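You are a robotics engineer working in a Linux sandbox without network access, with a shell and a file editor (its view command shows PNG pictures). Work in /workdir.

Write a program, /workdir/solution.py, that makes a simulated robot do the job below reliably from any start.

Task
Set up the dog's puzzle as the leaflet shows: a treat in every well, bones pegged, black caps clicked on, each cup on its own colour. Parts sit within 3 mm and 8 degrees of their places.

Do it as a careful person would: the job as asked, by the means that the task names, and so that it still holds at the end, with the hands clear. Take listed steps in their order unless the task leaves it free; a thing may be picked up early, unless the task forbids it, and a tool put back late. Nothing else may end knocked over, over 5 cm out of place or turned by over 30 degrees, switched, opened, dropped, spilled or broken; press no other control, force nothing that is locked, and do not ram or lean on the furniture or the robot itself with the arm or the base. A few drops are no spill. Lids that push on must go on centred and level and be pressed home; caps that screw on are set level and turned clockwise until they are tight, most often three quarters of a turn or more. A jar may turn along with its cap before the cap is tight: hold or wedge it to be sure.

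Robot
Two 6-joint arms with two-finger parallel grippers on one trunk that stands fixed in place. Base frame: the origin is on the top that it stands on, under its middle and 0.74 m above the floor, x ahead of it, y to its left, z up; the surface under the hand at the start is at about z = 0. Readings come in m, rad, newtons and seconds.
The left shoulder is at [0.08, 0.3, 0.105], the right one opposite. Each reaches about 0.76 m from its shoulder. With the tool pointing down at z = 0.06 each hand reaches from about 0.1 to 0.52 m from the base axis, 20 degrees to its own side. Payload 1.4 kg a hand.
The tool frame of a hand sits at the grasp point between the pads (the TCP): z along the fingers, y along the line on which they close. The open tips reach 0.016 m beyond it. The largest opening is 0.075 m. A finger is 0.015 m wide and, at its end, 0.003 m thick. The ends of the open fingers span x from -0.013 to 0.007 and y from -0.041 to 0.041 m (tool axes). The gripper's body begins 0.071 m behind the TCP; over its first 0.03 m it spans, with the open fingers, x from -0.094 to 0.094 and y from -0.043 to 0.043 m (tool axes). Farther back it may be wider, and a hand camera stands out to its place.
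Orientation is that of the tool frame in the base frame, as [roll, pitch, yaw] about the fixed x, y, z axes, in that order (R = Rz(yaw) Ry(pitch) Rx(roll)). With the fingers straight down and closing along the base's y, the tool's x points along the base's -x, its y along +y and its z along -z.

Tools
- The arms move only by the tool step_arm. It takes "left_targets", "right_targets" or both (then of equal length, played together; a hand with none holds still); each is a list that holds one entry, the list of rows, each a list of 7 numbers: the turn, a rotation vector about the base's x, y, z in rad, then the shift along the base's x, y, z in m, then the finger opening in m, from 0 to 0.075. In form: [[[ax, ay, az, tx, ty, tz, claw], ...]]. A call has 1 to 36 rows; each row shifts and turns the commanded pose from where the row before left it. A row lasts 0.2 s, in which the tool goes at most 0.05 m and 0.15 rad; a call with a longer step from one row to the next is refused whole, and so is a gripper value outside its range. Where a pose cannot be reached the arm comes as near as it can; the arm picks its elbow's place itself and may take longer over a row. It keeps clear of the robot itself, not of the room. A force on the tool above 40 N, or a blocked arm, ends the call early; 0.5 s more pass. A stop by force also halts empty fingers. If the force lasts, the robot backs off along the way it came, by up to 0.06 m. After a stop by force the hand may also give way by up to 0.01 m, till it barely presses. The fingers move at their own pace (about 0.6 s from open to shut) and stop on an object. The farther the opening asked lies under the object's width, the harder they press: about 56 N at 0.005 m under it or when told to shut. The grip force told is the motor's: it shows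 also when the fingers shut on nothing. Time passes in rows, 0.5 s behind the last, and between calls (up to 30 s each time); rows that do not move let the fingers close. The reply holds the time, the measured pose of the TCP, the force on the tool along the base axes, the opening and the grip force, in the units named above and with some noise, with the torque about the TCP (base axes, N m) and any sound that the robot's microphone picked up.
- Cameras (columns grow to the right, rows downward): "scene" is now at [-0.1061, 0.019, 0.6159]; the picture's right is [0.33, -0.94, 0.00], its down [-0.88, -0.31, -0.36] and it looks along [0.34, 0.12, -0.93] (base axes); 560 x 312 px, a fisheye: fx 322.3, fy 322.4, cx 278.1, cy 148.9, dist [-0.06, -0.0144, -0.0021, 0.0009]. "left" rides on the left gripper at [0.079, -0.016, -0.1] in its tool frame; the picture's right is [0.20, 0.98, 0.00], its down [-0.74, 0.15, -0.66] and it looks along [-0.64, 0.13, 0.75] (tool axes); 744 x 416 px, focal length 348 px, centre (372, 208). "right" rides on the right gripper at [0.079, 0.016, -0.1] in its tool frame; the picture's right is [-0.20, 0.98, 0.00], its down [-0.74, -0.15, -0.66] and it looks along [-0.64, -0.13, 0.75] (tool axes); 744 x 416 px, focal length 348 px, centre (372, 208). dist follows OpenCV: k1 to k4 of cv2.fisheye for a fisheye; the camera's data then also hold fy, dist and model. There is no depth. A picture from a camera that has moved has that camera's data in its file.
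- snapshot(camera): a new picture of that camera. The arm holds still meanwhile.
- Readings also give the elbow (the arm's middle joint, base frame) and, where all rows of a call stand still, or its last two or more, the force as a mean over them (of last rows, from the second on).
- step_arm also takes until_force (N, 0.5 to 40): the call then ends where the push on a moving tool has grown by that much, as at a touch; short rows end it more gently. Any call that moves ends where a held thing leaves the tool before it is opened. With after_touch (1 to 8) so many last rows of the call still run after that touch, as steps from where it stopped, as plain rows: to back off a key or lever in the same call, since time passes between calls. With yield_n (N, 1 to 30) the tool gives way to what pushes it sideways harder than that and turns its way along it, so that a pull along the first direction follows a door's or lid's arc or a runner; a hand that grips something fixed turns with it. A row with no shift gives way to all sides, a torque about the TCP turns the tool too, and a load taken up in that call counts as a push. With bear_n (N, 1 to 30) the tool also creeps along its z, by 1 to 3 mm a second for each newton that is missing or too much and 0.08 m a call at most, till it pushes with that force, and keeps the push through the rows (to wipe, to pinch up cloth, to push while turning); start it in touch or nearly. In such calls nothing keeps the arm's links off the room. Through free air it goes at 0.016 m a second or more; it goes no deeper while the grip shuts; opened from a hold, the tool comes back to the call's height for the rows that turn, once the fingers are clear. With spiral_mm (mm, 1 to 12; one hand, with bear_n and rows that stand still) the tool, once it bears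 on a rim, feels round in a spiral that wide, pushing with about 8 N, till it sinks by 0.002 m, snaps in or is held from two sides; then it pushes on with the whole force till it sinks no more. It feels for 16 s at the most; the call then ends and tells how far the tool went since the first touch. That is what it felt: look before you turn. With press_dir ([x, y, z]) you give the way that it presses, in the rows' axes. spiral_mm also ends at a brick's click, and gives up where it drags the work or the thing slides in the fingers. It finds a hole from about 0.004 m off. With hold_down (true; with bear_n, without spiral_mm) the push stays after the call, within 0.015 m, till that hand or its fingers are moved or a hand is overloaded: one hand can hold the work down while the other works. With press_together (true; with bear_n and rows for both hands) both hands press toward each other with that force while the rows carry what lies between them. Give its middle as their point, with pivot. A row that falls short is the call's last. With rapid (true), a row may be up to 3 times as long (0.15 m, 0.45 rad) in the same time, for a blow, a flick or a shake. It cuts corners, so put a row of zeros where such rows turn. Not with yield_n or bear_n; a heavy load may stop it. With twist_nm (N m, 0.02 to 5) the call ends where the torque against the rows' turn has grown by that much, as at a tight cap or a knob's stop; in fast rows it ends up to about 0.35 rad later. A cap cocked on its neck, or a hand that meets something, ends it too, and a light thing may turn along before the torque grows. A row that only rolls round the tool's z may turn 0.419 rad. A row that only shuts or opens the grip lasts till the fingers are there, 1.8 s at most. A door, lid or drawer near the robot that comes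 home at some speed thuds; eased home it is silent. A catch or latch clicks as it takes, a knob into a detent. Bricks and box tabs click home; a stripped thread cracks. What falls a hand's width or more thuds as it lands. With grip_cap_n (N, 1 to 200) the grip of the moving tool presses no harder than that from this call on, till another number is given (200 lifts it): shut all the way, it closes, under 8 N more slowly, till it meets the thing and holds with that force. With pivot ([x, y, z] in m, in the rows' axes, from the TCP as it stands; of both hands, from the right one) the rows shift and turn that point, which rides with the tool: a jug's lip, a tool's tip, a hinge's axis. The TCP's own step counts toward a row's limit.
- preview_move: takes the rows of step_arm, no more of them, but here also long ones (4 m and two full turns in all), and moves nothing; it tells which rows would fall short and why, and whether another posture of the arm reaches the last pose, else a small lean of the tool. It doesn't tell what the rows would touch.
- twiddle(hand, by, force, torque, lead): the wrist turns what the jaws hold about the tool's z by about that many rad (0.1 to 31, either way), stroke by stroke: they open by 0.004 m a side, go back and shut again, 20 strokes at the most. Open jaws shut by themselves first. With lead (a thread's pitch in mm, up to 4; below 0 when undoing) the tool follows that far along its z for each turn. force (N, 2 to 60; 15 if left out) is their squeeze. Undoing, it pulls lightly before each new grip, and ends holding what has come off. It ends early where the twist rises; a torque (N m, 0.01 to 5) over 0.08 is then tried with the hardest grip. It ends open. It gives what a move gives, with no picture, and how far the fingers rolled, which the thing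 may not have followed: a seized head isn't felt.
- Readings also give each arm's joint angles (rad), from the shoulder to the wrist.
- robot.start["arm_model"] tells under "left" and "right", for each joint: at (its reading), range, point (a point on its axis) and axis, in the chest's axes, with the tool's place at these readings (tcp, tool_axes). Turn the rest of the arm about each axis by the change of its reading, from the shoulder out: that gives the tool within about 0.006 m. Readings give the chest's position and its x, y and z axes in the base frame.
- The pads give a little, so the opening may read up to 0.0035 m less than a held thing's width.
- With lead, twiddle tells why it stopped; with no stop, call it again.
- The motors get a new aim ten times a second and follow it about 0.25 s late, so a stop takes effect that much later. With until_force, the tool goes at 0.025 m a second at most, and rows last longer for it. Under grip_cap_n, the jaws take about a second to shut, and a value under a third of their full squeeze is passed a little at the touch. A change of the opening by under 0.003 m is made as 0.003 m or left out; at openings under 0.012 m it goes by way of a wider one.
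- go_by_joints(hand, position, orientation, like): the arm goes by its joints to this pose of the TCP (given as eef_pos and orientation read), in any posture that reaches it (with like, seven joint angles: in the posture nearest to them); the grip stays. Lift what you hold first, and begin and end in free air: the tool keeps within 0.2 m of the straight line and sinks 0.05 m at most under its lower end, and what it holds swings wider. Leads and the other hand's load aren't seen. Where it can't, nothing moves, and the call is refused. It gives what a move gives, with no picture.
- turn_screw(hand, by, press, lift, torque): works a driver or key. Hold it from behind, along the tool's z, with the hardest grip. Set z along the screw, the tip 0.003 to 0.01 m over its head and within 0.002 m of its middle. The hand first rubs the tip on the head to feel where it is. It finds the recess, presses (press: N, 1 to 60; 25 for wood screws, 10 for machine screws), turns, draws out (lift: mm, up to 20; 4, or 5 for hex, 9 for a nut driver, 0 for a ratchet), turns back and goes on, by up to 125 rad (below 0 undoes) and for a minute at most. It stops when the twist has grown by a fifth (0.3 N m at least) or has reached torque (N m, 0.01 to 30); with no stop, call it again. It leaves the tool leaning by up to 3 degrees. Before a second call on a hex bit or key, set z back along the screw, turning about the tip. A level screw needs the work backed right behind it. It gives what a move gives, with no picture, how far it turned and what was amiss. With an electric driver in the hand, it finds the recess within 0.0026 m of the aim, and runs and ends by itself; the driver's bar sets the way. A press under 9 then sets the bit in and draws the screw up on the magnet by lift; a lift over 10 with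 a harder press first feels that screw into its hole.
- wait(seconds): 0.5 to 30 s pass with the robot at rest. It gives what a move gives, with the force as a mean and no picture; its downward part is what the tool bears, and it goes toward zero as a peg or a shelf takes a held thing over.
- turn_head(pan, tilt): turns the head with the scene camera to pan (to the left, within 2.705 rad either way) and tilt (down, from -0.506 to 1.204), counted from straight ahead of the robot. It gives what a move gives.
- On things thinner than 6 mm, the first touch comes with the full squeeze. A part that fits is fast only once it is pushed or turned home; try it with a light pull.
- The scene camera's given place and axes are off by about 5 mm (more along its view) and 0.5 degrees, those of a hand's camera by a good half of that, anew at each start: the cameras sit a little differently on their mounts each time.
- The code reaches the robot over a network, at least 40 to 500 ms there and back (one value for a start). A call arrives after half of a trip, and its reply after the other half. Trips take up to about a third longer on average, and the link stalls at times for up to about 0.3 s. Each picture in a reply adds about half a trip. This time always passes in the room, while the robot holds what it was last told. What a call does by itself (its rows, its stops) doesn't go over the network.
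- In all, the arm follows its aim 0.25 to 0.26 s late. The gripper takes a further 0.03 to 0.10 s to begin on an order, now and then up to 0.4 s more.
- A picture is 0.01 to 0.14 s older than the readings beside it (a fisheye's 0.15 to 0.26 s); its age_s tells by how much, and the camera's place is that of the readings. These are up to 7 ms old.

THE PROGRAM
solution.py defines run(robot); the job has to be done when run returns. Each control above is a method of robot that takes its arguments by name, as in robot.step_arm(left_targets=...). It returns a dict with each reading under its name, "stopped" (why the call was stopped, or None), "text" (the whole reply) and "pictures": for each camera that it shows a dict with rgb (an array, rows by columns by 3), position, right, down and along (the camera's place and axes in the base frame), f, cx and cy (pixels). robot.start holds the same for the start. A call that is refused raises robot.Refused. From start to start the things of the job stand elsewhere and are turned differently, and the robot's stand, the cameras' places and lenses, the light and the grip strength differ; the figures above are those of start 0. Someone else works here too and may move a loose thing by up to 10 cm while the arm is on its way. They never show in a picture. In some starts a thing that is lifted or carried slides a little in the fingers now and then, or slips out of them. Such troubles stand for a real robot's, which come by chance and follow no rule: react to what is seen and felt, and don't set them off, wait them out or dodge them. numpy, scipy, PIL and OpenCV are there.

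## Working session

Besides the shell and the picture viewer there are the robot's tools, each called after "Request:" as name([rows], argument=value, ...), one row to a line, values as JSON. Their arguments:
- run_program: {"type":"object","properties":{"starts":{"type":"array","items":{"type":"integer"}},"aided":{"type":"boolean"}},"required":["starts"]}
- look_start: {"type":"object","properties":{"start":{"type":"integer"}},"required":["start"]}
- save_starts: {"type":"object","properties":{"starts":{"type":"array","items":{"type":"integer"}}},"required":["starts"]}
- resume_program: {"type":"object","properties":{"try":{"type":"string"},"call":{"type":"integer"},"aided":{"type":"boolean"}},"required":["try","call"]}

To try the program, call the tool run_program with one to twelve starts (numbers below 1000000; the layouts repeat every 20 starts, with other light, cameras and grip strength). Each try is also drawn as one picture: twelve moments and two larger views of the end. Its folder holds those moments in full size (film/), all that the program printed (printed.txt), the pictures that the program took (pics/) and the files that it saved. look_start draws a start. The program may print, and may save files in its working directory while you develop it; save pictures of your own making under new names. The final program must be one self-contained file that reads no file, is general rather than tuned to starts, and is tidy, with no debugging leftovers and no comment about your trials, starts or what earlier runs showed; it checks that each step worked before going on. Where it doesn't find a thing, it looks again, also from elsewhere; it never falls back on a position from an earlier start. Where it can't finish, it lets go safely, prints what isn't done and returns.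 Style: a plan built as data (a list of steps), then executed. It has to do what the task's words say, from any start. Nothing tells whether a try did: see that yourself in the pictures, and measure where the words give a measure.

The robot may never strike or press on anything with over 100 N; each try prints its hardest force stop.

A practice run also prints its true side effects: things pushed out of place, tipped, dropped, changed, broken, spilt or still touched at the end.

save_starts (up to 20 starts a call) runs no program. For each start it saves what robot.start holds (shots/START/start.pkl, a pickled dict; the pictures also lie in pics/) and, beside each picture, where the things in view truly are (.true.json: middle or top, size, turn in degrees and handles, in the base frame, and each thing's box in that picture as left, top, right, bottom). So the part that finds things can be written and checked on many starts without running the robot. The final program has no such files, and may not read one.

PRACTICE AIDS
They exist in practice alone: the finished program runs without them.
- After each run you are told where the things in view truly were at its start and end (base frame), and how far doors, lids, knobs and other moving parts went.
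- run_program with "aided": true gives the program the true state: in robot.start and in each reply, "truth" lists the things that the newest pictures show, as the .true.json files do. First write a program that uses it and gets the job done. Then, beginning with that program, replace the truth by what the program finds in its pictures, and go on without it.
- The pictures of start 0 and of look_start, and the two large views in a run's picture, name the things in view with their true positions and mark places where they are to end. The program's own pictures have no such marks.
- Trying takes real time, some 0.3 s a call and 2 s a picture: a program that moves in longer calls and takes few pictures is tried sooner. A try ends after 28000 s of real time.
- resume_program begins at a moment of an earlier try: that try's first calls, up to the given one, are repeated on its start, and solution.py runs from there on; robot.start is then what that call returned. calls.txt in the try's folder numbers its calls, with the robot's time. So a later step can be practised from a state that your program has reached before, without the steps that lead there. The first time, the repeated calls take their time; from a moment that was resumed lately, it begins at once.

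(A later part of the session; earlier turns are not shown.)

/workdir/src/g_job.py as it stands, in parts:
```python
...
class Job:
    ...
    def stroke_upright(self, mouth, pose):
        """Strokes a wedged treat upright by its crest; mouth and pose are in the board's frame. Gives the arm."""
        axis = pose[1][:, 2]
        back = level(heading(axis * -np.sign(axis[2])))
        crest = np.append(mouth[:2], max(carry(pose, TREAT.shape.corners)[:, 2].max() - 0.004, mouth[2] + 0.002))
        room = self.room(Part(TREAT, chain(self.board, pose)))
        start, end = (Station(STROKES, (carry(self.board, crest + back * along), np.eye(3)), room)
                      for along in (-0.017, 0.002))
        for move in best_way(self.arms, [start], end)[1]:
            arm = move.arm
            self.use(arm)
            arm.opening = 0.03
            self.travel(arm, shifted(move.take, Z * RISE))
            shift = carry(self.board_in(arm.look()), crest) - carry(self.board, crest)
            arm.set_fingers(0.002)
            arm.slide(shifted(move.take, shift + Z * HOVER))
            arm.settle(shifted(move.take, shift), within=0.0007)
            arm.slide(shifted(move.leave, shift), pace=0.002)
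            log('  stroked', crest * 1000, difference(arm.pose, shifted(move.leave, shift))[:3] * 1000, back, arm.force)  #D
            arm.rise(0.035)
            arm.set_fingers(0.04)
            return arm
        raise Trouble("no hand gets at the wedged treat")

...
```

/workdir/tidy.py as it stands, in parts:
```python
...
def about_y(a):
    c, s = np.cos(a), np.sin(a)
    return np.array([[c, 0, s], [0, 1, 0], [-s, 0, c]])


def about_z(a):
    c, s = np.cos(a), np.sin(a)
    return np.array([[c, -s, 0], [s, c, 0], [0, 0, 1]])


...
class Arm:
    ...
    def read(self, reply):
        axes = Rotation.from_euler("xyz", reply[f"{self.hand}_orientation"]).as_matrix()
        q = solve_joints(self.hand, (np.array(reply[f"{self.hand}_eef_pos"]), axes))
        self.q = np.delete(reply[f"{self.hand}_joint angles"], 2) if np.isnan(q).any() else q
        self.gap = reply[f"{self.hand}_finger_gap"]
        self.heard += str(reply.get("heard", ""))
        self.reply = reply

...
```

```bash
cd /workdir; sed -i 's/TREAT.shape.corners)\[:, 2\].max() - 0.004, mouth/TREAT.shape.corners)[:, 2].max() - 0.003, mouth/' src/g_job.py; python3 final.py; awk 'length>120{print FILENAME":"FNR": "$0}' tidy.py; cat src/d_survey.py | grep -v '#D$'
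```

```text
once: ['__call__']
colours []
2567 lines; over 120: 1 over 130: 0
[]
tidy.py:1213:         return [np.eye(3)] + [about_z(a) @ about_y(tilt) for tilt in np.arange(1, 5 if kind.reversible else 8) * np.pi / 8
# ------------------------------------------------------------------------------ looking around

CELL = 0.002
MAP_X, MAP_Y = np.arange(0.66, -0.07, -CELL), np.arange(0.9, -0.9, -CELL)
MAP = np.stack([*np.meshgrid(MAP_X, MAP_Y, indexing="ij"), np.zeros((len(MAP_X), len(MAP_Y)))], -1)
SPOT_HEIGHT = 0.024     # of the plane on which parts are looked for
BALL = unit(np.array([p for p in product((-1, 0, 1), repeat=3) if any(p)], float))


def map_point(column, row, height=0.0):
    return np.array([MAP_X[0] - CELL * row, MAP_Y[0] - CELL * column, height])


def map_cell(points):
    """The rows and the columns of points."""
    cells = np.round(([MAP_X[0], MAP_Y[0]] - points[..., :2]) / CELL).astype(int)
    return tuple(np.moveaxis(np.clip(cells, 0, np.array(MAP.shape[:2]) - 1), -1, 0))


def disc(cells):
    return cv2.getStructuringElement(cv2.MORPH_ELLIPSE, (cells, cells))


def smooth(image, metres):
    return cv2.GaussianBlur(image, (0, 0), metres / CELL)


def opened(mask, cells):
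    return cv2.morphologyEx(np.uint8(mask), cv2.MORPH_OPEN, disc(cells)) > 0


def grown(mask, cells):
    return cv2.dilate(np.uint8(mask), disc(cells)) > 0


def blobs(mask):
    """The connected parts of a mask as arrays of (column, row), the largest first."""
    _, labels = cv2.connectedComponents(np.uint8(mask))
    rows, columns = np.nonzero(labels)
    order = np.argsort(labels[rows, columns], kind="stable")
    cuts = np.flatnonzero(np.diff(labels[rows, columns][order])) + 1
    parts = np.split(np.stack([columns, rows], 1)[order], cuts)
    return sorted((part for part in parts if len(part)), key=len, reverse=True)


def from_above(view, height):
    """The picture laid out on a level plane, and which cells of that map the view shows."""
    pixels = view.project(MAP + Z * height)
    ahead = (MAP + Z * height - view.pose[0]) @ view.pose[1][:, 2] > 0.02
    return sample(view.rgb, pixels), view.shows(pixels, border=1) & ahead


def hide_arm(view, hand, q):
    pose, points, _ = links(hand, q)
    base, shoulder, elbow, wrist, palm, _ = points
    bend = elbow + 0.06 * unit(np.cross(np.cross(wrist - elbow, shoulder - elbow), -(wrist - elbow)))
    for a, b in [(base * [1, 1, 0], shoulder), (shoulder, elbow), (elbow, bend), (bend, wrist), (wrist, palm),
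                 (palm, carry(pose, [-0.044, 0, -0.09]))]:
        for part in np.linspace(0, 0.75, 4):
            view.hide(np.vstack([a + (b - a) * t + 0.05 * BALL for t in (part, part + 0.25)]))
    view.hide(carry(pose, list(product((-0.1, 0.11), (-0.055, 0.055), (-0.13, -0.06)))))
    view.hide(carry(pose, [*product((-0.06, 0.02), (-0.07, 0.07), [-0.06]),
                           *product((-0.02, 0.02), (-0.055, 0.055), [0.03])]))


def level_pose(pose, height):
    return np.append(pose[0][:2], height), about_z(heading(pose[1][:, 0]))


def turned_in_view(view, pose, shift, roll=0.0):
    """The pose at which a thing shows shifted by some pixels, and rolled about the line of sight."""
    sight = pose[0] - view.pose[0]
    target = view.on_plane(view.project(pose[0]) + shift, pose[0][2]) - view.pose[0]
    rotation = swing(sight, target) @ turn(roll * unit(sight))
    return view.pose[0] + rotation @ sight, rotation @ pose[1]


def find_board(view):
    """The board's rough pose and the colours of its rings, or None."""
    rgb, seen = from_above(view, BOARD_TOP)
    hsv = to_hsv(rgb)
    blue = seen & (likeness(hsv, "blue") > 0.5)
    patches = [cv2.minAreaRect(np.float32(cells)) for saturation in (0.25, 0.32, 0.39, 0.46)
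               for cells in blobs(opened(blue & (hsv[..., 1] > saturation), 3))[:1]]
    misfits = [norm(np.sort(size) * CELL - 2 * BOARD_HALF) for _, size, _ in patches]
    if min(misfits, default=np.inf) > 0.06:
        return None
    corners = np.array([map_point(*c, BOARD_TOP) for c in cv2.boxPoints(patches[np.argmin(misfits)])])
    short = min(corners[1] - corners[0], corners[2] - corners[1], key=norm)
    annulus = np.vstack([r * level(np.arange(16) * np.pi / 8) for r in (0.017, 0.022)])
    options = []
    for yaw in (heading(short), heading(-short)):
        pose = corners.mean(0), about_z(yaw)
        hsv = sample(view.hsv, view.project(carry(pose, np.array(RINGS)[:, None] + annulus)))
        match = np.array([likeness(hsv, colour).mean(1) for colour in CUP_COLOURS])
        order = max(permutations(range(4)), key=lambda p: match[p, range(4)].sum())
        options.append((match[order, range(4)].min(), pose, [CUP_COLOURS[i] for i in order]))
    weakest_ring, pose, colours = max(options, key=lambda option: option[0])
    return (pose, colours) if weakest_ring > 0.1 else None


def search_and_fit(view, outline, pose, information, span, rolls=(0.0,)):
    """Fits an outline that may show up to span pixels off."""
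    options = []
    for roll in rolls:
        shifts, scores = search_shifts(view, outline, turned_in_view(view, pose, 0, roll), span, max(2.0, span / 24))
        options.append((scores.max(), turned_in_view(view, pose, shifts[scores.argmax()], roll)))
    start = max(options, key=lambda option: option[0])[1]
    reaches = (12, 8, 5, 3, 2, 2) if view.fisheye is None else (4, 3, 2, 2)
    return fit_outline([view], outline, start, information, reaches, prior=pose)


def white_balance(views, board):
    """The gains by which a camera shows the mat beside the board in its own grey."""
    beside = np.array(list(product(np.arange(-0.08, 0.12, 0.01), np.arange(-0.3, 0.3, 0.01), [MAT_TOP - BOARD_TOP])))
    beside = carry(board, beside[np.abs(beside[:, 1]) > BOARD_HALF[1] + 0.03])
    rgb = np.vstack([sample(view.rgb, view.project(beside))[view.shows(view.project(beside))] for view in views])
    rgb = rgb[rgb.min(1) > 0.65 * rgb.max(1)]
    return np.clip(MAT_GREY / np.median(rgb / rgb[:, 1:2], 0), 0.85, 1.18) if len(rgb) > 50 else 1.0


def filled(cells):
    """The mask of the hull of some map cells."""
    return cv2.fillConvexPoly(np.zeros(MAP.shape[:2], np.uint8), cv2.convexHull(np.int32(cells)), 1) > 0


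def within(box, points, margin=0.0):
    """Which points lie over a box (pose, half sizes)."""
    return (np.abs(carry(inverse(box[0]), points))[..., :2] < box[1][:2] + margin).all(-1)


def board_box(board):
    return shifted(board, -Z * BOARD_TOP / 2), np.append(BOARD_HALF, BOARD_TOP / 2)


def over_fittings(point, margin):
    """Whether a point in the board's frame lies over a collar or over a bone's place, which are about equally high."""
    return (norm((point - RINGS)[:, :2]).min() < COLLAR_RADIUS + margin
            or any(within(((post, np.eye(3)), np.array([0.015, 0.06])), point, margin) for post in POSTS))


class Table:
    """What stays on the table: the mat with its stands, the leaflet and other clutter, from head camera views."""
    CLUTTER_HEIGHT, LEAFLET_LEAN = 0.1, 0.38

    def __init__(self, views, board):
        rgb, seen = from_above(views[0], MAT_TOP / 2)
        for view in views[1:]:
            other, also = from_above(view, MAT_TOP / 2)
            rgb, seen = np.where(seen[..., None], rgb, other), seen | also
        hsv = to_hsv(smooth(rgb, 0.002))
        wood, grey, white = (seen & (likeness(hsv, colour) > 0.5) for colour in ("wood", "neutral", "white"))
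        self.top = filled(np.vstack([b for b in blobs(opened(wood, 9)) if len(b) > 6000]))
        trunk = TRUNK.distances(MAP.reshape(-1, 3) + Z * 0.03, floor=-1)
        self.trunk = trunk.reshape(seen.shape) < 0.007
        self.mat = self.fit_mat(smooth(np.float32(wood) - grey, 0.002), board)
        logs = np.log(smooth(rgb, 0.002) + 12)
        grain = np.abs(logs - smooth(logs, 0.008))
        tint = np.abs((logs - smooth(logs, 0.008)) @ [1, -1, 0])
        odd = (np.abs((hsv[..., 0] - np.median(hsv[wood, 0]) + 180) % 360 - 180) > 7.5) | (hsv[..., 1] < 0.16)
        odd |= (grain[..., 1] > 0.13) | (smooth(tint, 0.003) > 0.035)
        odd &= seen & ~within(self.mat, MAP, 0.004) & ~grown(self.trunk, 15)
        free = views[0].seen_from(views[0].pose)
        for kind, pose, score in spot_large_parts(free, self.top, self.mat, CUPS.values(), False):
            if score > (0.6 if kind.shape.colour == "yellow" else 0.45):
                free.hide(carry(pose, kind.shape.corners), margin=2)
        odd &= from_above(free, MAT_TOP / 2)[1] | ~from_above(views[0], MAT_TOP / 2)[1]
        self.boxes, self.clutter = [], np.zeros_like(seen)
        self.columns = [[*foot[:2], STAND_RADIUS, STAND_TOP, True] for foot in carry(self.mat[0], PEG_STANDS)]
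        for cells in blobs(binary_fill_holes(opened(smooth(np.float32(odd), 0.007) > 0.5, 19))):
            if len(cells) * CELL**2 > 0.005:
                mask = np.zeros_like(seen)
                mask[cells[:, 1], cells[:, 0]] = True
                self.clutter |= mask
                abreast = within(self.mat, MAP * Y + X * self.mat[0][0][0])
                paper = MAP[opened(mask & white & odd & abreast, 3)] + Z * MAT_TOP / 2
                if len(paper) < len(cells) / 2 or not self.add_leaflet(paper, views[0].pose[0]):
                    self.add_heap(mask)

    @staticmethod
    def fit_mat(woodiness, board):
        """The rectangle round the board along whose sides most grey gives way to wood."""
        slopes = -np.dstack([*np.gradient(woodiness), 0 * woodiness]) @ board[1]
        border = norm(slopes) > 0.1
        local, slopes, options = carry(inverse(board), MAP[border]), slopes[border], []
        for yaw in np.arange(-0.3, 0.3, 0.004):
            sides, votes = [], 0
            for axis, sign in product((0, 1), (-1, 1)):
                outward = sign * about_z(yaw)[:, axis]
                bounds = np.arange(BOARD_HALF[axis], 0.55, CELL)
                counts, _ = np.histogram(local @ outward, bounds, weights=slopes @ outward)
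                counts = np.convolve(counts, [1, 2, 2, 2, 1], "same")
                sides.append(sign * (bounds[counts.argmax()] + CELL / 2))
                votes += counts.max()
            options.append((votes, yaw, np.reshape(sides, (2, 2))))
        _, yaw, sides = max(options, key=lambda option: option[0])
        axes = board[1] @ about_z(yaw)
        return (board[0] * [1, 1, 0] + axes[:, :2] @ sides.mean(1), axes), np.append(np.ptp(sides, axis=1) / 2, MAT_TOP)

    def add_leaflet(self, points, eye):
        """Takes a wide white patch behind the mat for the leaflet, which leans back. Tells whether it did."""
        near = np.percentile(carry(inverse(self.mat[0]), points)[:, 0], 1)
        foot = chain(self.mat[0], (X * near, about_y(self.LEAFLET_LEAN)))
        points, eye = carry(inverse(foot), points), carry(inverse(foot), eye)
        across = (eye + (points - eye) * eye[0] / (eye[0] - points[:, :1]))[:, 1]
        left, right = np.percentile(across, [0.3, 99.7])
        if near < 0.1 or right - left < 0.2:
            return False
        half = np.array([0.08, (right - left) / 2 + 0.004, 0.3])
        self.boxes.append(((carry(foot, [half[0] - 0.003, (left + right) / 2, 0.9 * half[2]]), foot[1]), half))
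        return True

    def add_heap(self, mask):
        """Something of unknown shape, taken to be highest in its middle. Its fringe may be just shadow."""
        depth = cv2.distanceTransform(np.uint8(mask), cv2.DIST_L2, 3)[::8, ::8] * CELL
        for point, inward in zip(MAP[::8, ::8][depth > 0.005], depth[depth > 0.005]):
            self.columns.append([*point[:2], 0.011, min(0.025 + 2.2 * inward, self.CLUTTER_HEIGHT), inward > 0.025])

    def heights(self, point, board, margin=0.0):
        """The heights of the surfaces that may lie under a point known to within the margin, the highest first."""
        found = [BOARD_TOP + COLLAR_HEIGHT] if margin and over_fittings(carry(inverse(board), point), margin) else []
        for box, height in ((board_box(board), BOARD_TOP), (self.mat, MAT_TOP)):
            if within(box, point, margin):
                found.append(height)
            if within(box, point, -margin):
                return found
        return found + [0.0]


def standing_out(channel, size, radius, spare=1):
    """By how much each spot of a map exceeds its surroundings all round, but for some spare directions."""
    steps = np.round(level(np.arange(12) * np.pi / 6)[:, :2] * radius / CELL).astype(int)
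    around = np.array([np.roll(blurred, step, (0, 1)) for blurred in [smooth(channel, 0.003)] for step in steps])
    return np.maximum(smooth(channel, size) - np.sort(around, axis=0)[-1 - spare], 0)


def spot_small_parts(view, allowed):
    """Treats by their red core or pale body, caps as dark spots, pegs as orange ones: (kind, point, score)."""
    rgb, seen = from_above(view, SPOT_HEIGHT)
    red, green, blue = np.log(np.moveaxis(rgb, -1, 0) + 12)
    middle, wide = to_hsv(smooth(rgb, 0.003)), to_hsv(smooth(rgb, 0.006))
    pale = np.minimum(green, green - 2 * (0.4 - red + blue))
    core = standing_out(red - green, 0.002, 0.01) * likeness(wide, "warm")
    body = standing_out(pale, 0.005, 0.023) * likeness(wide, "warm")
    orange = standing_out(red - (green + blue) / 2, 0.005, 0.022, 2) * likeness(middle, "orange")
    dark = standing_out(-np.maximum.reduce([red, green, blue]), 0.005, 0.025) * likeness(middle, "black")
    evidence = {TREAT: core / 0.2 + body / 0.5 - np.maximum(orange - 0.3, 0) * 8,
                CAP: dark / 0.5,
                PEG: orange / 0.45}
    for kind, score in evidence.items():
        peaks = (score >= cv2.dilate(score, disc(15))) & (score > 0.12) & allowed & ~grown(~seen, 7)
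        for row, column in np.argwhere(peaks):
            yield kind, map_point(column, row, SPOT_HEIGHT), np.tanh(score[row, column])


def attitudes(kind, fallen):
    """Ways in which a part may rest on a level surface."""
    if not kind.round:
        return [about_z(a) @ about_y(flip) for a in np.arange(24) * np.pi / 12 for flip in (0, np.pi)[:1 + fallen]]
    sides = [lying(kind, a) for a in np.arange(6 if kind.reversible else 12) * np.pi / 6]
    return [np.eye(3)] + (sides + [about_y(np.pi)][kind.reversible:] if fallen else [])


def tumbled(kind):
    """Attitudes of a part that rests on an edge, on a fitting or on another part."""
    if kind.round:
        return [np.eye(3)] + [about_z(a) @ about_y(tilt) for tilt in np.arange(1, 5 if kind.reversible else 8) * np.pi / 8
                              for a in np.arange(12) * np.pi / 6]
    leans = [about_y(a) for a in (-0.85, -0.45, 0, 0.45, 0.85)] + [about_x(a) for a in (-0.3, 0.3)]
    return [about_z(a) @ lean for a in np.arange(24) * np.pi / 12 for lean in leans]


def seeds(cells, area):
    """The middle of a patch and, if it is larger than one part, points spread over it."""
    found = [cells.mean(0)]
    for _ in range(min(int(1.5 * len(cells) * CELL**2 / area), 8) if len(cells) * CELL**2 > area else 0):
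        far = cells[norm(cells[:, None] - np.array(found)).min(1).argmax()]
        found.append(cells[norm(cells - far) * CELL < 0.8 * np.sqrt(area)].mean(0))
    return [map_point(*seed, MAT_TOP) for seed in found]


def spot_large_parts(view, allowed, mat, kinds, fallen):
    """Cups and bones, by their outline at patches of their colour: (kind, pose, score)."""
    rgb, seen = from_above(view, SPOT_HEIGHT)
    hsv = to_hsv(rgb)
    on_mat = hsv[within(mat, MAP) & seen, 2]
    pale = min(1.4 * np.median(on_mat), 0.85) if len(on_mat) > 1000 else 0.55
    for kind in kinds:
        coloured = (likeness(hsv, kind.shape.colour) > 0.5) & (hsv[..., 2] > pale * (kind is BONE))
        for cells in blobs(opened(allowed & seen & binary_fill_holes(coloured), 9))[:5]:
            for centre in seeds(cells, 0.007 if kind is BONE else 0.0035):
                span, options = norm(view.project(centre + 0.026 * X) - view.project(centre)), []
                for axes in attitudes(kind, fallen and kind.round):
                    pose = resting(kind, centre, axes)
                    shifts, scores = search_shifts(view, kind.shape, pose, span, span / 8)
                    position = view.on_plane(view.project(pose[0]) + shifts[scores.argmax()], pose[0][2])
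                    options.append((kind, (position, axes), scores.max()))
                for _, pose, _ in sorted(options, key=lambda option: -option[2])[:3]:
                    prior = spread(0.01, 0.01, 0.001, 0.01, 0.01, 0.2)
                    pose = fit_outline([view], kind.shape, pose, prior, (4, 3, 2)).pose
                    options.append((kind, pose, search_shifts(view, kind.shape, pose, 0)[1][0]))
                yield max(options, key=lambda option: option[2])


def overlap(a, b):
    """Whether two parts are too near each other to be both there."""
    return norm((a.pose[0] - b.pose[0])[:2]) < 0.4 * (a.kind.width + b.kind.width) + 0.024 * (a.kind is b.kind is BONE)


def spot_parts(view, kinds, table, board, seated, untouched):
    """Everything in a view that may be a loose part. Once parts have been handled, they may have fallen anywhere."""
    allowed = ~grown(~table.top, 25) & ~table.trunk & grown(~table.clutter, 19) & (from_arms(MAP) < 0.66)
    if untouched:
        allowed &= ~within(board_box(board), MAP, -0.004)
    found = [(kind, (point - Z * 0.004, np.eye(3)), score)
             for kind, point, score in spot_small_parts(view, allowed) if kind in kinds]
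    eye = view.pose[0]
    behind = eye + (MAP + Z * SPOT_HEIGHT - eye) * (eye[2] - MAT_TOP / 2) / (eye[2] - SPOT_HEIGHT)
    found += spot_large_parts(view, allowed & ~table.clutter & ~table.clutter[map_cell(behind)], table.mat,
                              [kind for kind in (BONE, *CUPS.values()) if kind in kinds], not untouched)
    fringe, parts = grown(table.clutter, 9), []
    for kind, pose, score in sorted(found, key=lambda spot: -spot[2]):
        pixel = view.project(pose[0])
        ground = max(table.heights(pose[0], board)[0], MAT_TOP * within(table.mat, pose[0], 0.015))
        part = Part(kind, (view.on_plane(pixel, resting(kind, Z * ground, pose[1])[0][2]), pose[1]), score)
        by_clutter = fringe[map_cell(view.on_plane(pixel, MAT_TOP / 2))]
        if ground == BOARD_TOP and kind in (TREAT, CAP) or by_clutter and kind not in CUPS.values():
            part.score *= 0.4
        on_ring = norm(carry(board, RINGS) - view.on_plane(pixel, BOARD_TOP)).min() < RING_RADIUS
        if (kind is PEG or not on_ring) and not any(overlap(part, other) for other in parts if other.kind is kind):
            parts.append(part)
    free = view.seen_from(view.pose)
    for part in seated:
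        free.hide(carry(part.pose, part.kind.shape.corners), margin=1)
    parts = [part for part in parts if free.shows(view.project(part.pose[0]), border=1)]
    for kind in (*CUPS.values(), PEG, BONE, TREAT, CAP):
        missing = KIT[kind] - sum(part.kind is kind for part in seated)
        for part in sorted((part for part in parts if part.kind is kind), key=lambda part: -part.score):
            if not free.shows(view.project(part.pose[0]), border=1):
                part.score *= 0.3
            elif missing <= 0:
                part.score = 0.4 + (part.score - 0.4) * (0.1 if part.score > 0.4 else 1)
            elif part.score > 0.45:
                missing -= 1
                free.hide(carry(part.pose, kind.shape.corners), margin=1)
    return [part for part in parts if part.score > 0.15]


# --------------------------------------------------------------------------------- looking closely

def in_sight(view, points):
    """Which points a hand camera sees well enough to make out a part."""
    return view.shows(view.project(points), border=25) & (norm(points - view.pose[0]) < 0.35)


def spot_strays(view, kind, board):
    """Patches of a treat's or a cap's colour on the board, but for what shows in the wells. The largest comes first."""
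    free, top = view.seen_from(view.pose), view.seen_from(view.pose)
    for well, rim in WELLS:
        free.hide(carry(board, well + Z * rim + (WELL_RADIUS + 0.001) * level(np.arange(24) * np.pi / 12)), margin=1)
    top.hide(carry(board, list(product(*np.outer(BOARD_HALF, (-1, 1)), [0]))))
    colour, least = ("black", 1e-4) if kind is CAP else ("biscuit", 1.5e-5)
    for pixels in blobs(opened((likeness(view.hsv, colour) > 0.5) & (top.hidden > free.hidden), 3)):
        point = view.on_plane(pixels.mean(0), BOARD_TOP + kind.half)
        if len(pixels) * (norm(point - view.pose[0]) / view.focal[0]) ** 2 > least:
            yield Part(kind, (point, np.eye(3)), 0.4)


def refined(view, kind, pose, loose=0.0):
    """Fits a resting part; the looser it is, the more it may lean and lie higher or lower."""
    lean = 0.03 + 0.3 * loose
    prior = spread(0.01, 0.01, 0.001 + 0.004 * loose, lean, lean, 0.2)
    fit = fit_outline([view], kind.shape, pose, prior, (12, 8, 8, 5) * (loose > 1) + (5, 3, 2, 2))
    part = Part(kind, (fit.pose[0], axes_along(fit.pose[1][:, 2]) if kind.round else fit.pose[1]))
    shown = fit.count / len(kind.shape(carry(inverse(fit.pose), view.pose[0])))
    part.score = fit.score * min(1, shown / 0.7)
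    if kind in (TREAT, CAP):
        part.score += face_evidence(view, part) * min(1, part.score / 0.3)
    return part


def face_evidence(view, part):
    """What the colour of a treat or a cap, and the end of it that shows, add to the score of its fit.

    That end is evenly lit, and has a dark core or bore unless it is a cap's top.
    """
    def colour(pixels):
        return to_hsv(np.median(sample(view.rgb, pixels[None])[0], 0))

    around, middle = level(np.arange(24) * np.pi / 12), view.project(part.pose[0])
    size = 0.011 * view.focal[0] / norm(part.pose[0] - view.pose[0])
    body, ground = (np.vstack([middle + around[:, :2] * size * scale for scale in scales])
                    for scales in ([0.7], [1.7, 2.2]))
    wood = likeness(sample(view.hsv, ground[None])[0], "wood") > 0.5
    body, ground = colour(body), colour(ground[wood] if part.kind is TREAT and wood.mean() > 0.15 else ground)
    own = COLOUR_INDEX["black" if part.kind is CAP else "biscuit"]
    facing = unit(carry(inverse(part.pose), view.pose[0]))[2]
    radii = np.array([0.0025, 0.0055, 0.0078])[:, None, None]
    rings = view.project(carry(part.pose, radii * around + Z * np.sign(facing) * part.kind.half))
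    shade = np.log(sample(view.rgb, rings)[..., 1] + 6)
    shows = np.clip((abs(facing) - 0.15) / 0.25, 0, 1)
    end = np.clip((np.median(shade[2]) - np.median(shade[0]) - 0.25) / 0.2, -1, 1)
    if part.kind is TREAT:
        return 0.3 * (stands_out(body, ground, own, 1.0) - 0.8) + 0.15 * shows * end
    if facing > 0:
        end = np.clip((0.3 - np.ptp(np.percentile(shade, [8, 92]))) / 0.15, -1, 1)
    elif facing < -0.5:
        end = min(end, 4 * stands_out(colour(rings[2]), ground, own, 1.0) - 2.5)
    return 0.3 * (stands_out(body, ground, own, 1.0) - 1) + 0.13 * (shows * end + 0.7 * shows - 0.9)


def measure(view, guess, span, table, board):
    """The best fit of a part that lies within span of the guess, in any way in which it may rest."""
    kind, centre = guess.kind, guess.pose[0]
    pixel, pixels = view.project(centre), span * view.focal[0] / norm(centre - view.pose[0])

    def placed(axes, ground):
        height = resting(kind, Z * ground, axes)[0][2]
        start = view.on_plane(pixel, height), axes
        shifts, scores = search_shifts(view, kind.shape, start, pixels, max(2.0, pixels / 14))
        return scores.max(), (view.on_plane(pixel + shifts[scores.argmax()], height), axes)

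    def fitted(pose, loose):
        part = refined(view, kind, pose, loose)
        lowest = carry(part.pose, kind.shape.corners)[:, 2].min()
        heights = table.heights(part.pose[0], board, 0.008 + kind.width * loose)
        sag = min((height - lowest for height in heights), key=abs)
        part.sag = sag * (abs(sag) < 0.007)
        part.pose = shifted(part.pose, Z * part.sag)
        unlikely = (0.18 if kind.round else 0.06) if loose > 1 else 0.08 * loose + 0.15 * (abs(sag) > 0.004)
        buried = part.pose[0][2] < table.heights(part.pose[0], board, 0.004)[-1] - 0.005
        part.score -= unlikely + 0.5 * (buried or lowest > max(heights) + 0.02) + 0.2 * (kind is BONE and part.tilt > 2)
        if guess.doubt < 0.006 and not kind.reversible:
            part.score += 0.03 * part.pose[1][:, 2] @ guess.pose[1][:, 2]
        return part

    def best_of(ways, count, loose):
        options = sorted((placed(axes, ground) for axes, ground in ways), key=lambda option: -option[0])
        return [fitted(pose, loose) for _, pose in options[:count]]

    grounds = table.heights(centre, board, span + kind.width / 2)
    parts = best_of(product(attitudes(kind, True), grounds), 9, 0.0)
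    if guess.doubt < 0.004:
        as_guessed = guess.pose[1], carry(guess.pose, kind.shape.corners)[:, 2].min()
        parts += best_of([as_guessed], 1, float(guess.tilt > 0.1))
    if len(grounds) > 1 or BOARD_TOP in grounds:
        base = np.eye(3) if kind.round else max(parts, key=lambda part: part.score).pose[1]
        leans = (0.25, 0.45, 0.65) if kind.round else (0.12, 0.25)
        leaning = [turn(level(a) * lean) @ base for a in np.arange(8) * np.pi / 4 for lean in leans]
        parts += best_of(product(leaning, grounds), 9, 1.0)
    if max(part.score for part in parts) < (0.65 if kind.round else 0.45) and (BOARD_TOP in grounds or kind is BONE):
        pixels *= 1 + (kind is BONE)
        parts += best_of(product(tumbled(kind), {min(grounds[0], BOARD_TOP), grounds[-1]}), 14, 3.0)
    return max(parts, key=lambda part: part.score)


def shows_in_well(points, eye, mouth, radius):
    """Whether points stand over a well's mouth, or can be seen through it."""
    rays = eye - points
    crossings = points + rays * (mouth[2] - points[:, 2:]) / rays[:, 2:]
    return (points[:, 2] > mouth[2]) | (norm((crossings - mouth)[:, :2]) < radius)


def wedged_treat(view, seat, mouth):
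    """The pose of a treat that is stuck at a slant in a well, if that fits the view far better than a seated one."""
    def outline_at(pose):
        def outline(eye):
            samples = TREAT.shape(eye)
            return samples[shows_in_well(carry(pose, samples[:, :3]), view.pose[0], mouth, WELL_RADIUS + CHAMFER)]
        return outline

    def fitted(pose, lean):
        fit = fit_outline([view], outline_at(pose), pose, spread(0.001, 0.001, 0.002, lean, lean, 0.2), (8, 5, 3, 2, 2))
        return Part(TREAT, fit.pose, fit.score)

    poses = sorted(((seat[0] + Z * TREAT_DEPTH, axes) for axes in tumbled(TREAT)[1:]),
                   key=lambda pose: -search_shifts(view, outline_at(pose), pose, 4)[1].max())
    treat = max((fitted(pose, 0.2) for pose in poses[:6]), key=lambda part: part.score + face_evidence(view, part))
    return treat.pose if treat.score > max(fitted(seat, 0.02).score + 0.3, 0.5) else None


def well_is_filled(view, seat, mouth):
    """Whether a well shows the warm colour of a treat's top, which may lie in deep shade."""
    top = np.vstack([r * level(np.arange(16) * np.pi / 8) for r in (0.002, 0.004, 0.006, 0.008)]) + Z * TREAT.half
    points = carry(seat, top)
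    pixels = view.project(points[shows_in_well(points, view.pose[0], mouth, WELL_RADIUS - 0.002)])
    pixels = pixels[view.shows(pixels)]
    if len(pixels) < 8:
        return False
    red, _, blue = sample(view.rgb, pixels).T + 6
    return np.percentile(red / blue, 25) > 1.3


def measure_held(view, mount, part):
    """A held part in the tool's frame. It is taken to have slid or swung only where that fits clearly better.

    A cap's tilt hardly shows and a hole behind a peg's tip misleads, so their fits are not free to turn by a little.
    """
    def slid(pitch, spin):
        pose = part.pose[0], about_y(pitch) @ part.pose[1] @ about_z(spin)
        shifts, scores = search_shifts(view, part.kind.shape, pose, 30)
        best = (scores * (1 - norm(shifts) / 150)).argmax()
        pose = shifted(pose, view.pose[1][:, :2] @ shifts[best] * metres)
        return scores[best] * (1 - 0.2 * np.hypot(pitch, spin)), pose, pitch

    def fitted(pose, pitch=0):
        freedom = 0.05 if part.kind in (CAP, PEG) and not pitch else 1
        information = spread(0.002, 0.0005, 0.0015, *np.array([0.04, 0.1, 0.06]) * freedom)
        return fit_outline([view], part.kind.shape, pose, information, (6, 4, 3, 2, 2), prior=(part.pose[0], pose[1]))

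    view, metres = view.seen_from(mount), norm(part.pose[0] - mount[0]) / view.focal[0]
    near = fitted(part.pose)
    swings = product(np.arange(-2, 3) / 4, [0])
    if part.kind is BONE and near.score < 0.45:
        swings = product(np.arange(-5, 6) / 10, np.arange(-2, 3) / 10)
    far = fitted(*max((slid(*angles) for angles in swings), key=lambda option: option[0])[1:])
    swung = norm(difference(far.pose, near.pose)[3:])
    fit = far if far.score > near.score + 0.08 + (0.55 if part.kind is CAP else 0.3) * swung else near
    return Part(part.kind, fit.pose, fit.score)
```

```bash
cd /workdir; python3 - <<'E'
f='src/d_survey.py'
s=open(f).read()
s=s.replace('''        return [np.eye(3)] + [about_z(a) @ about_y(tilt) for tilt in np.arange(1, 5 if kind.reversible else 8) * np.pi / 8
                              for a in np.arange(12) * np.pi / 6]
''','''        tilts = np.arange(1, 5 if kind.reversible else 8) * np.pi / 8
        return [np.eye(3)] + [about_z(a) @ about_y(tilt) for tilt in tilts for a in np.arange(12) * np.pi / 6]
''')
open(f,'w').write(s)
E
python3 final.py; cp tidy.py solution.py; cp tidy.py /tmp/tidy_run36.py; cp -r src /tmp/src_run36; python3 -c "import solution"; grep -n "open(\|import \|#D\|truth" solution.py
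```

```text
once: ['__call__']
colours []
2567 lines; over 120: 0 over 130: 0
[]
7:from contextlib import suppress
8:from copy import copy
9:from dataclasses import dataclass
10:from functools import partial
11:from itertools import cycle, islice, permutations, product
13:import cv2
14:import numpy as np
15:from scipy.ndimage import binary_erosion, binary_fill_holes
16:from scipy.spatial.transform import Rotation
```

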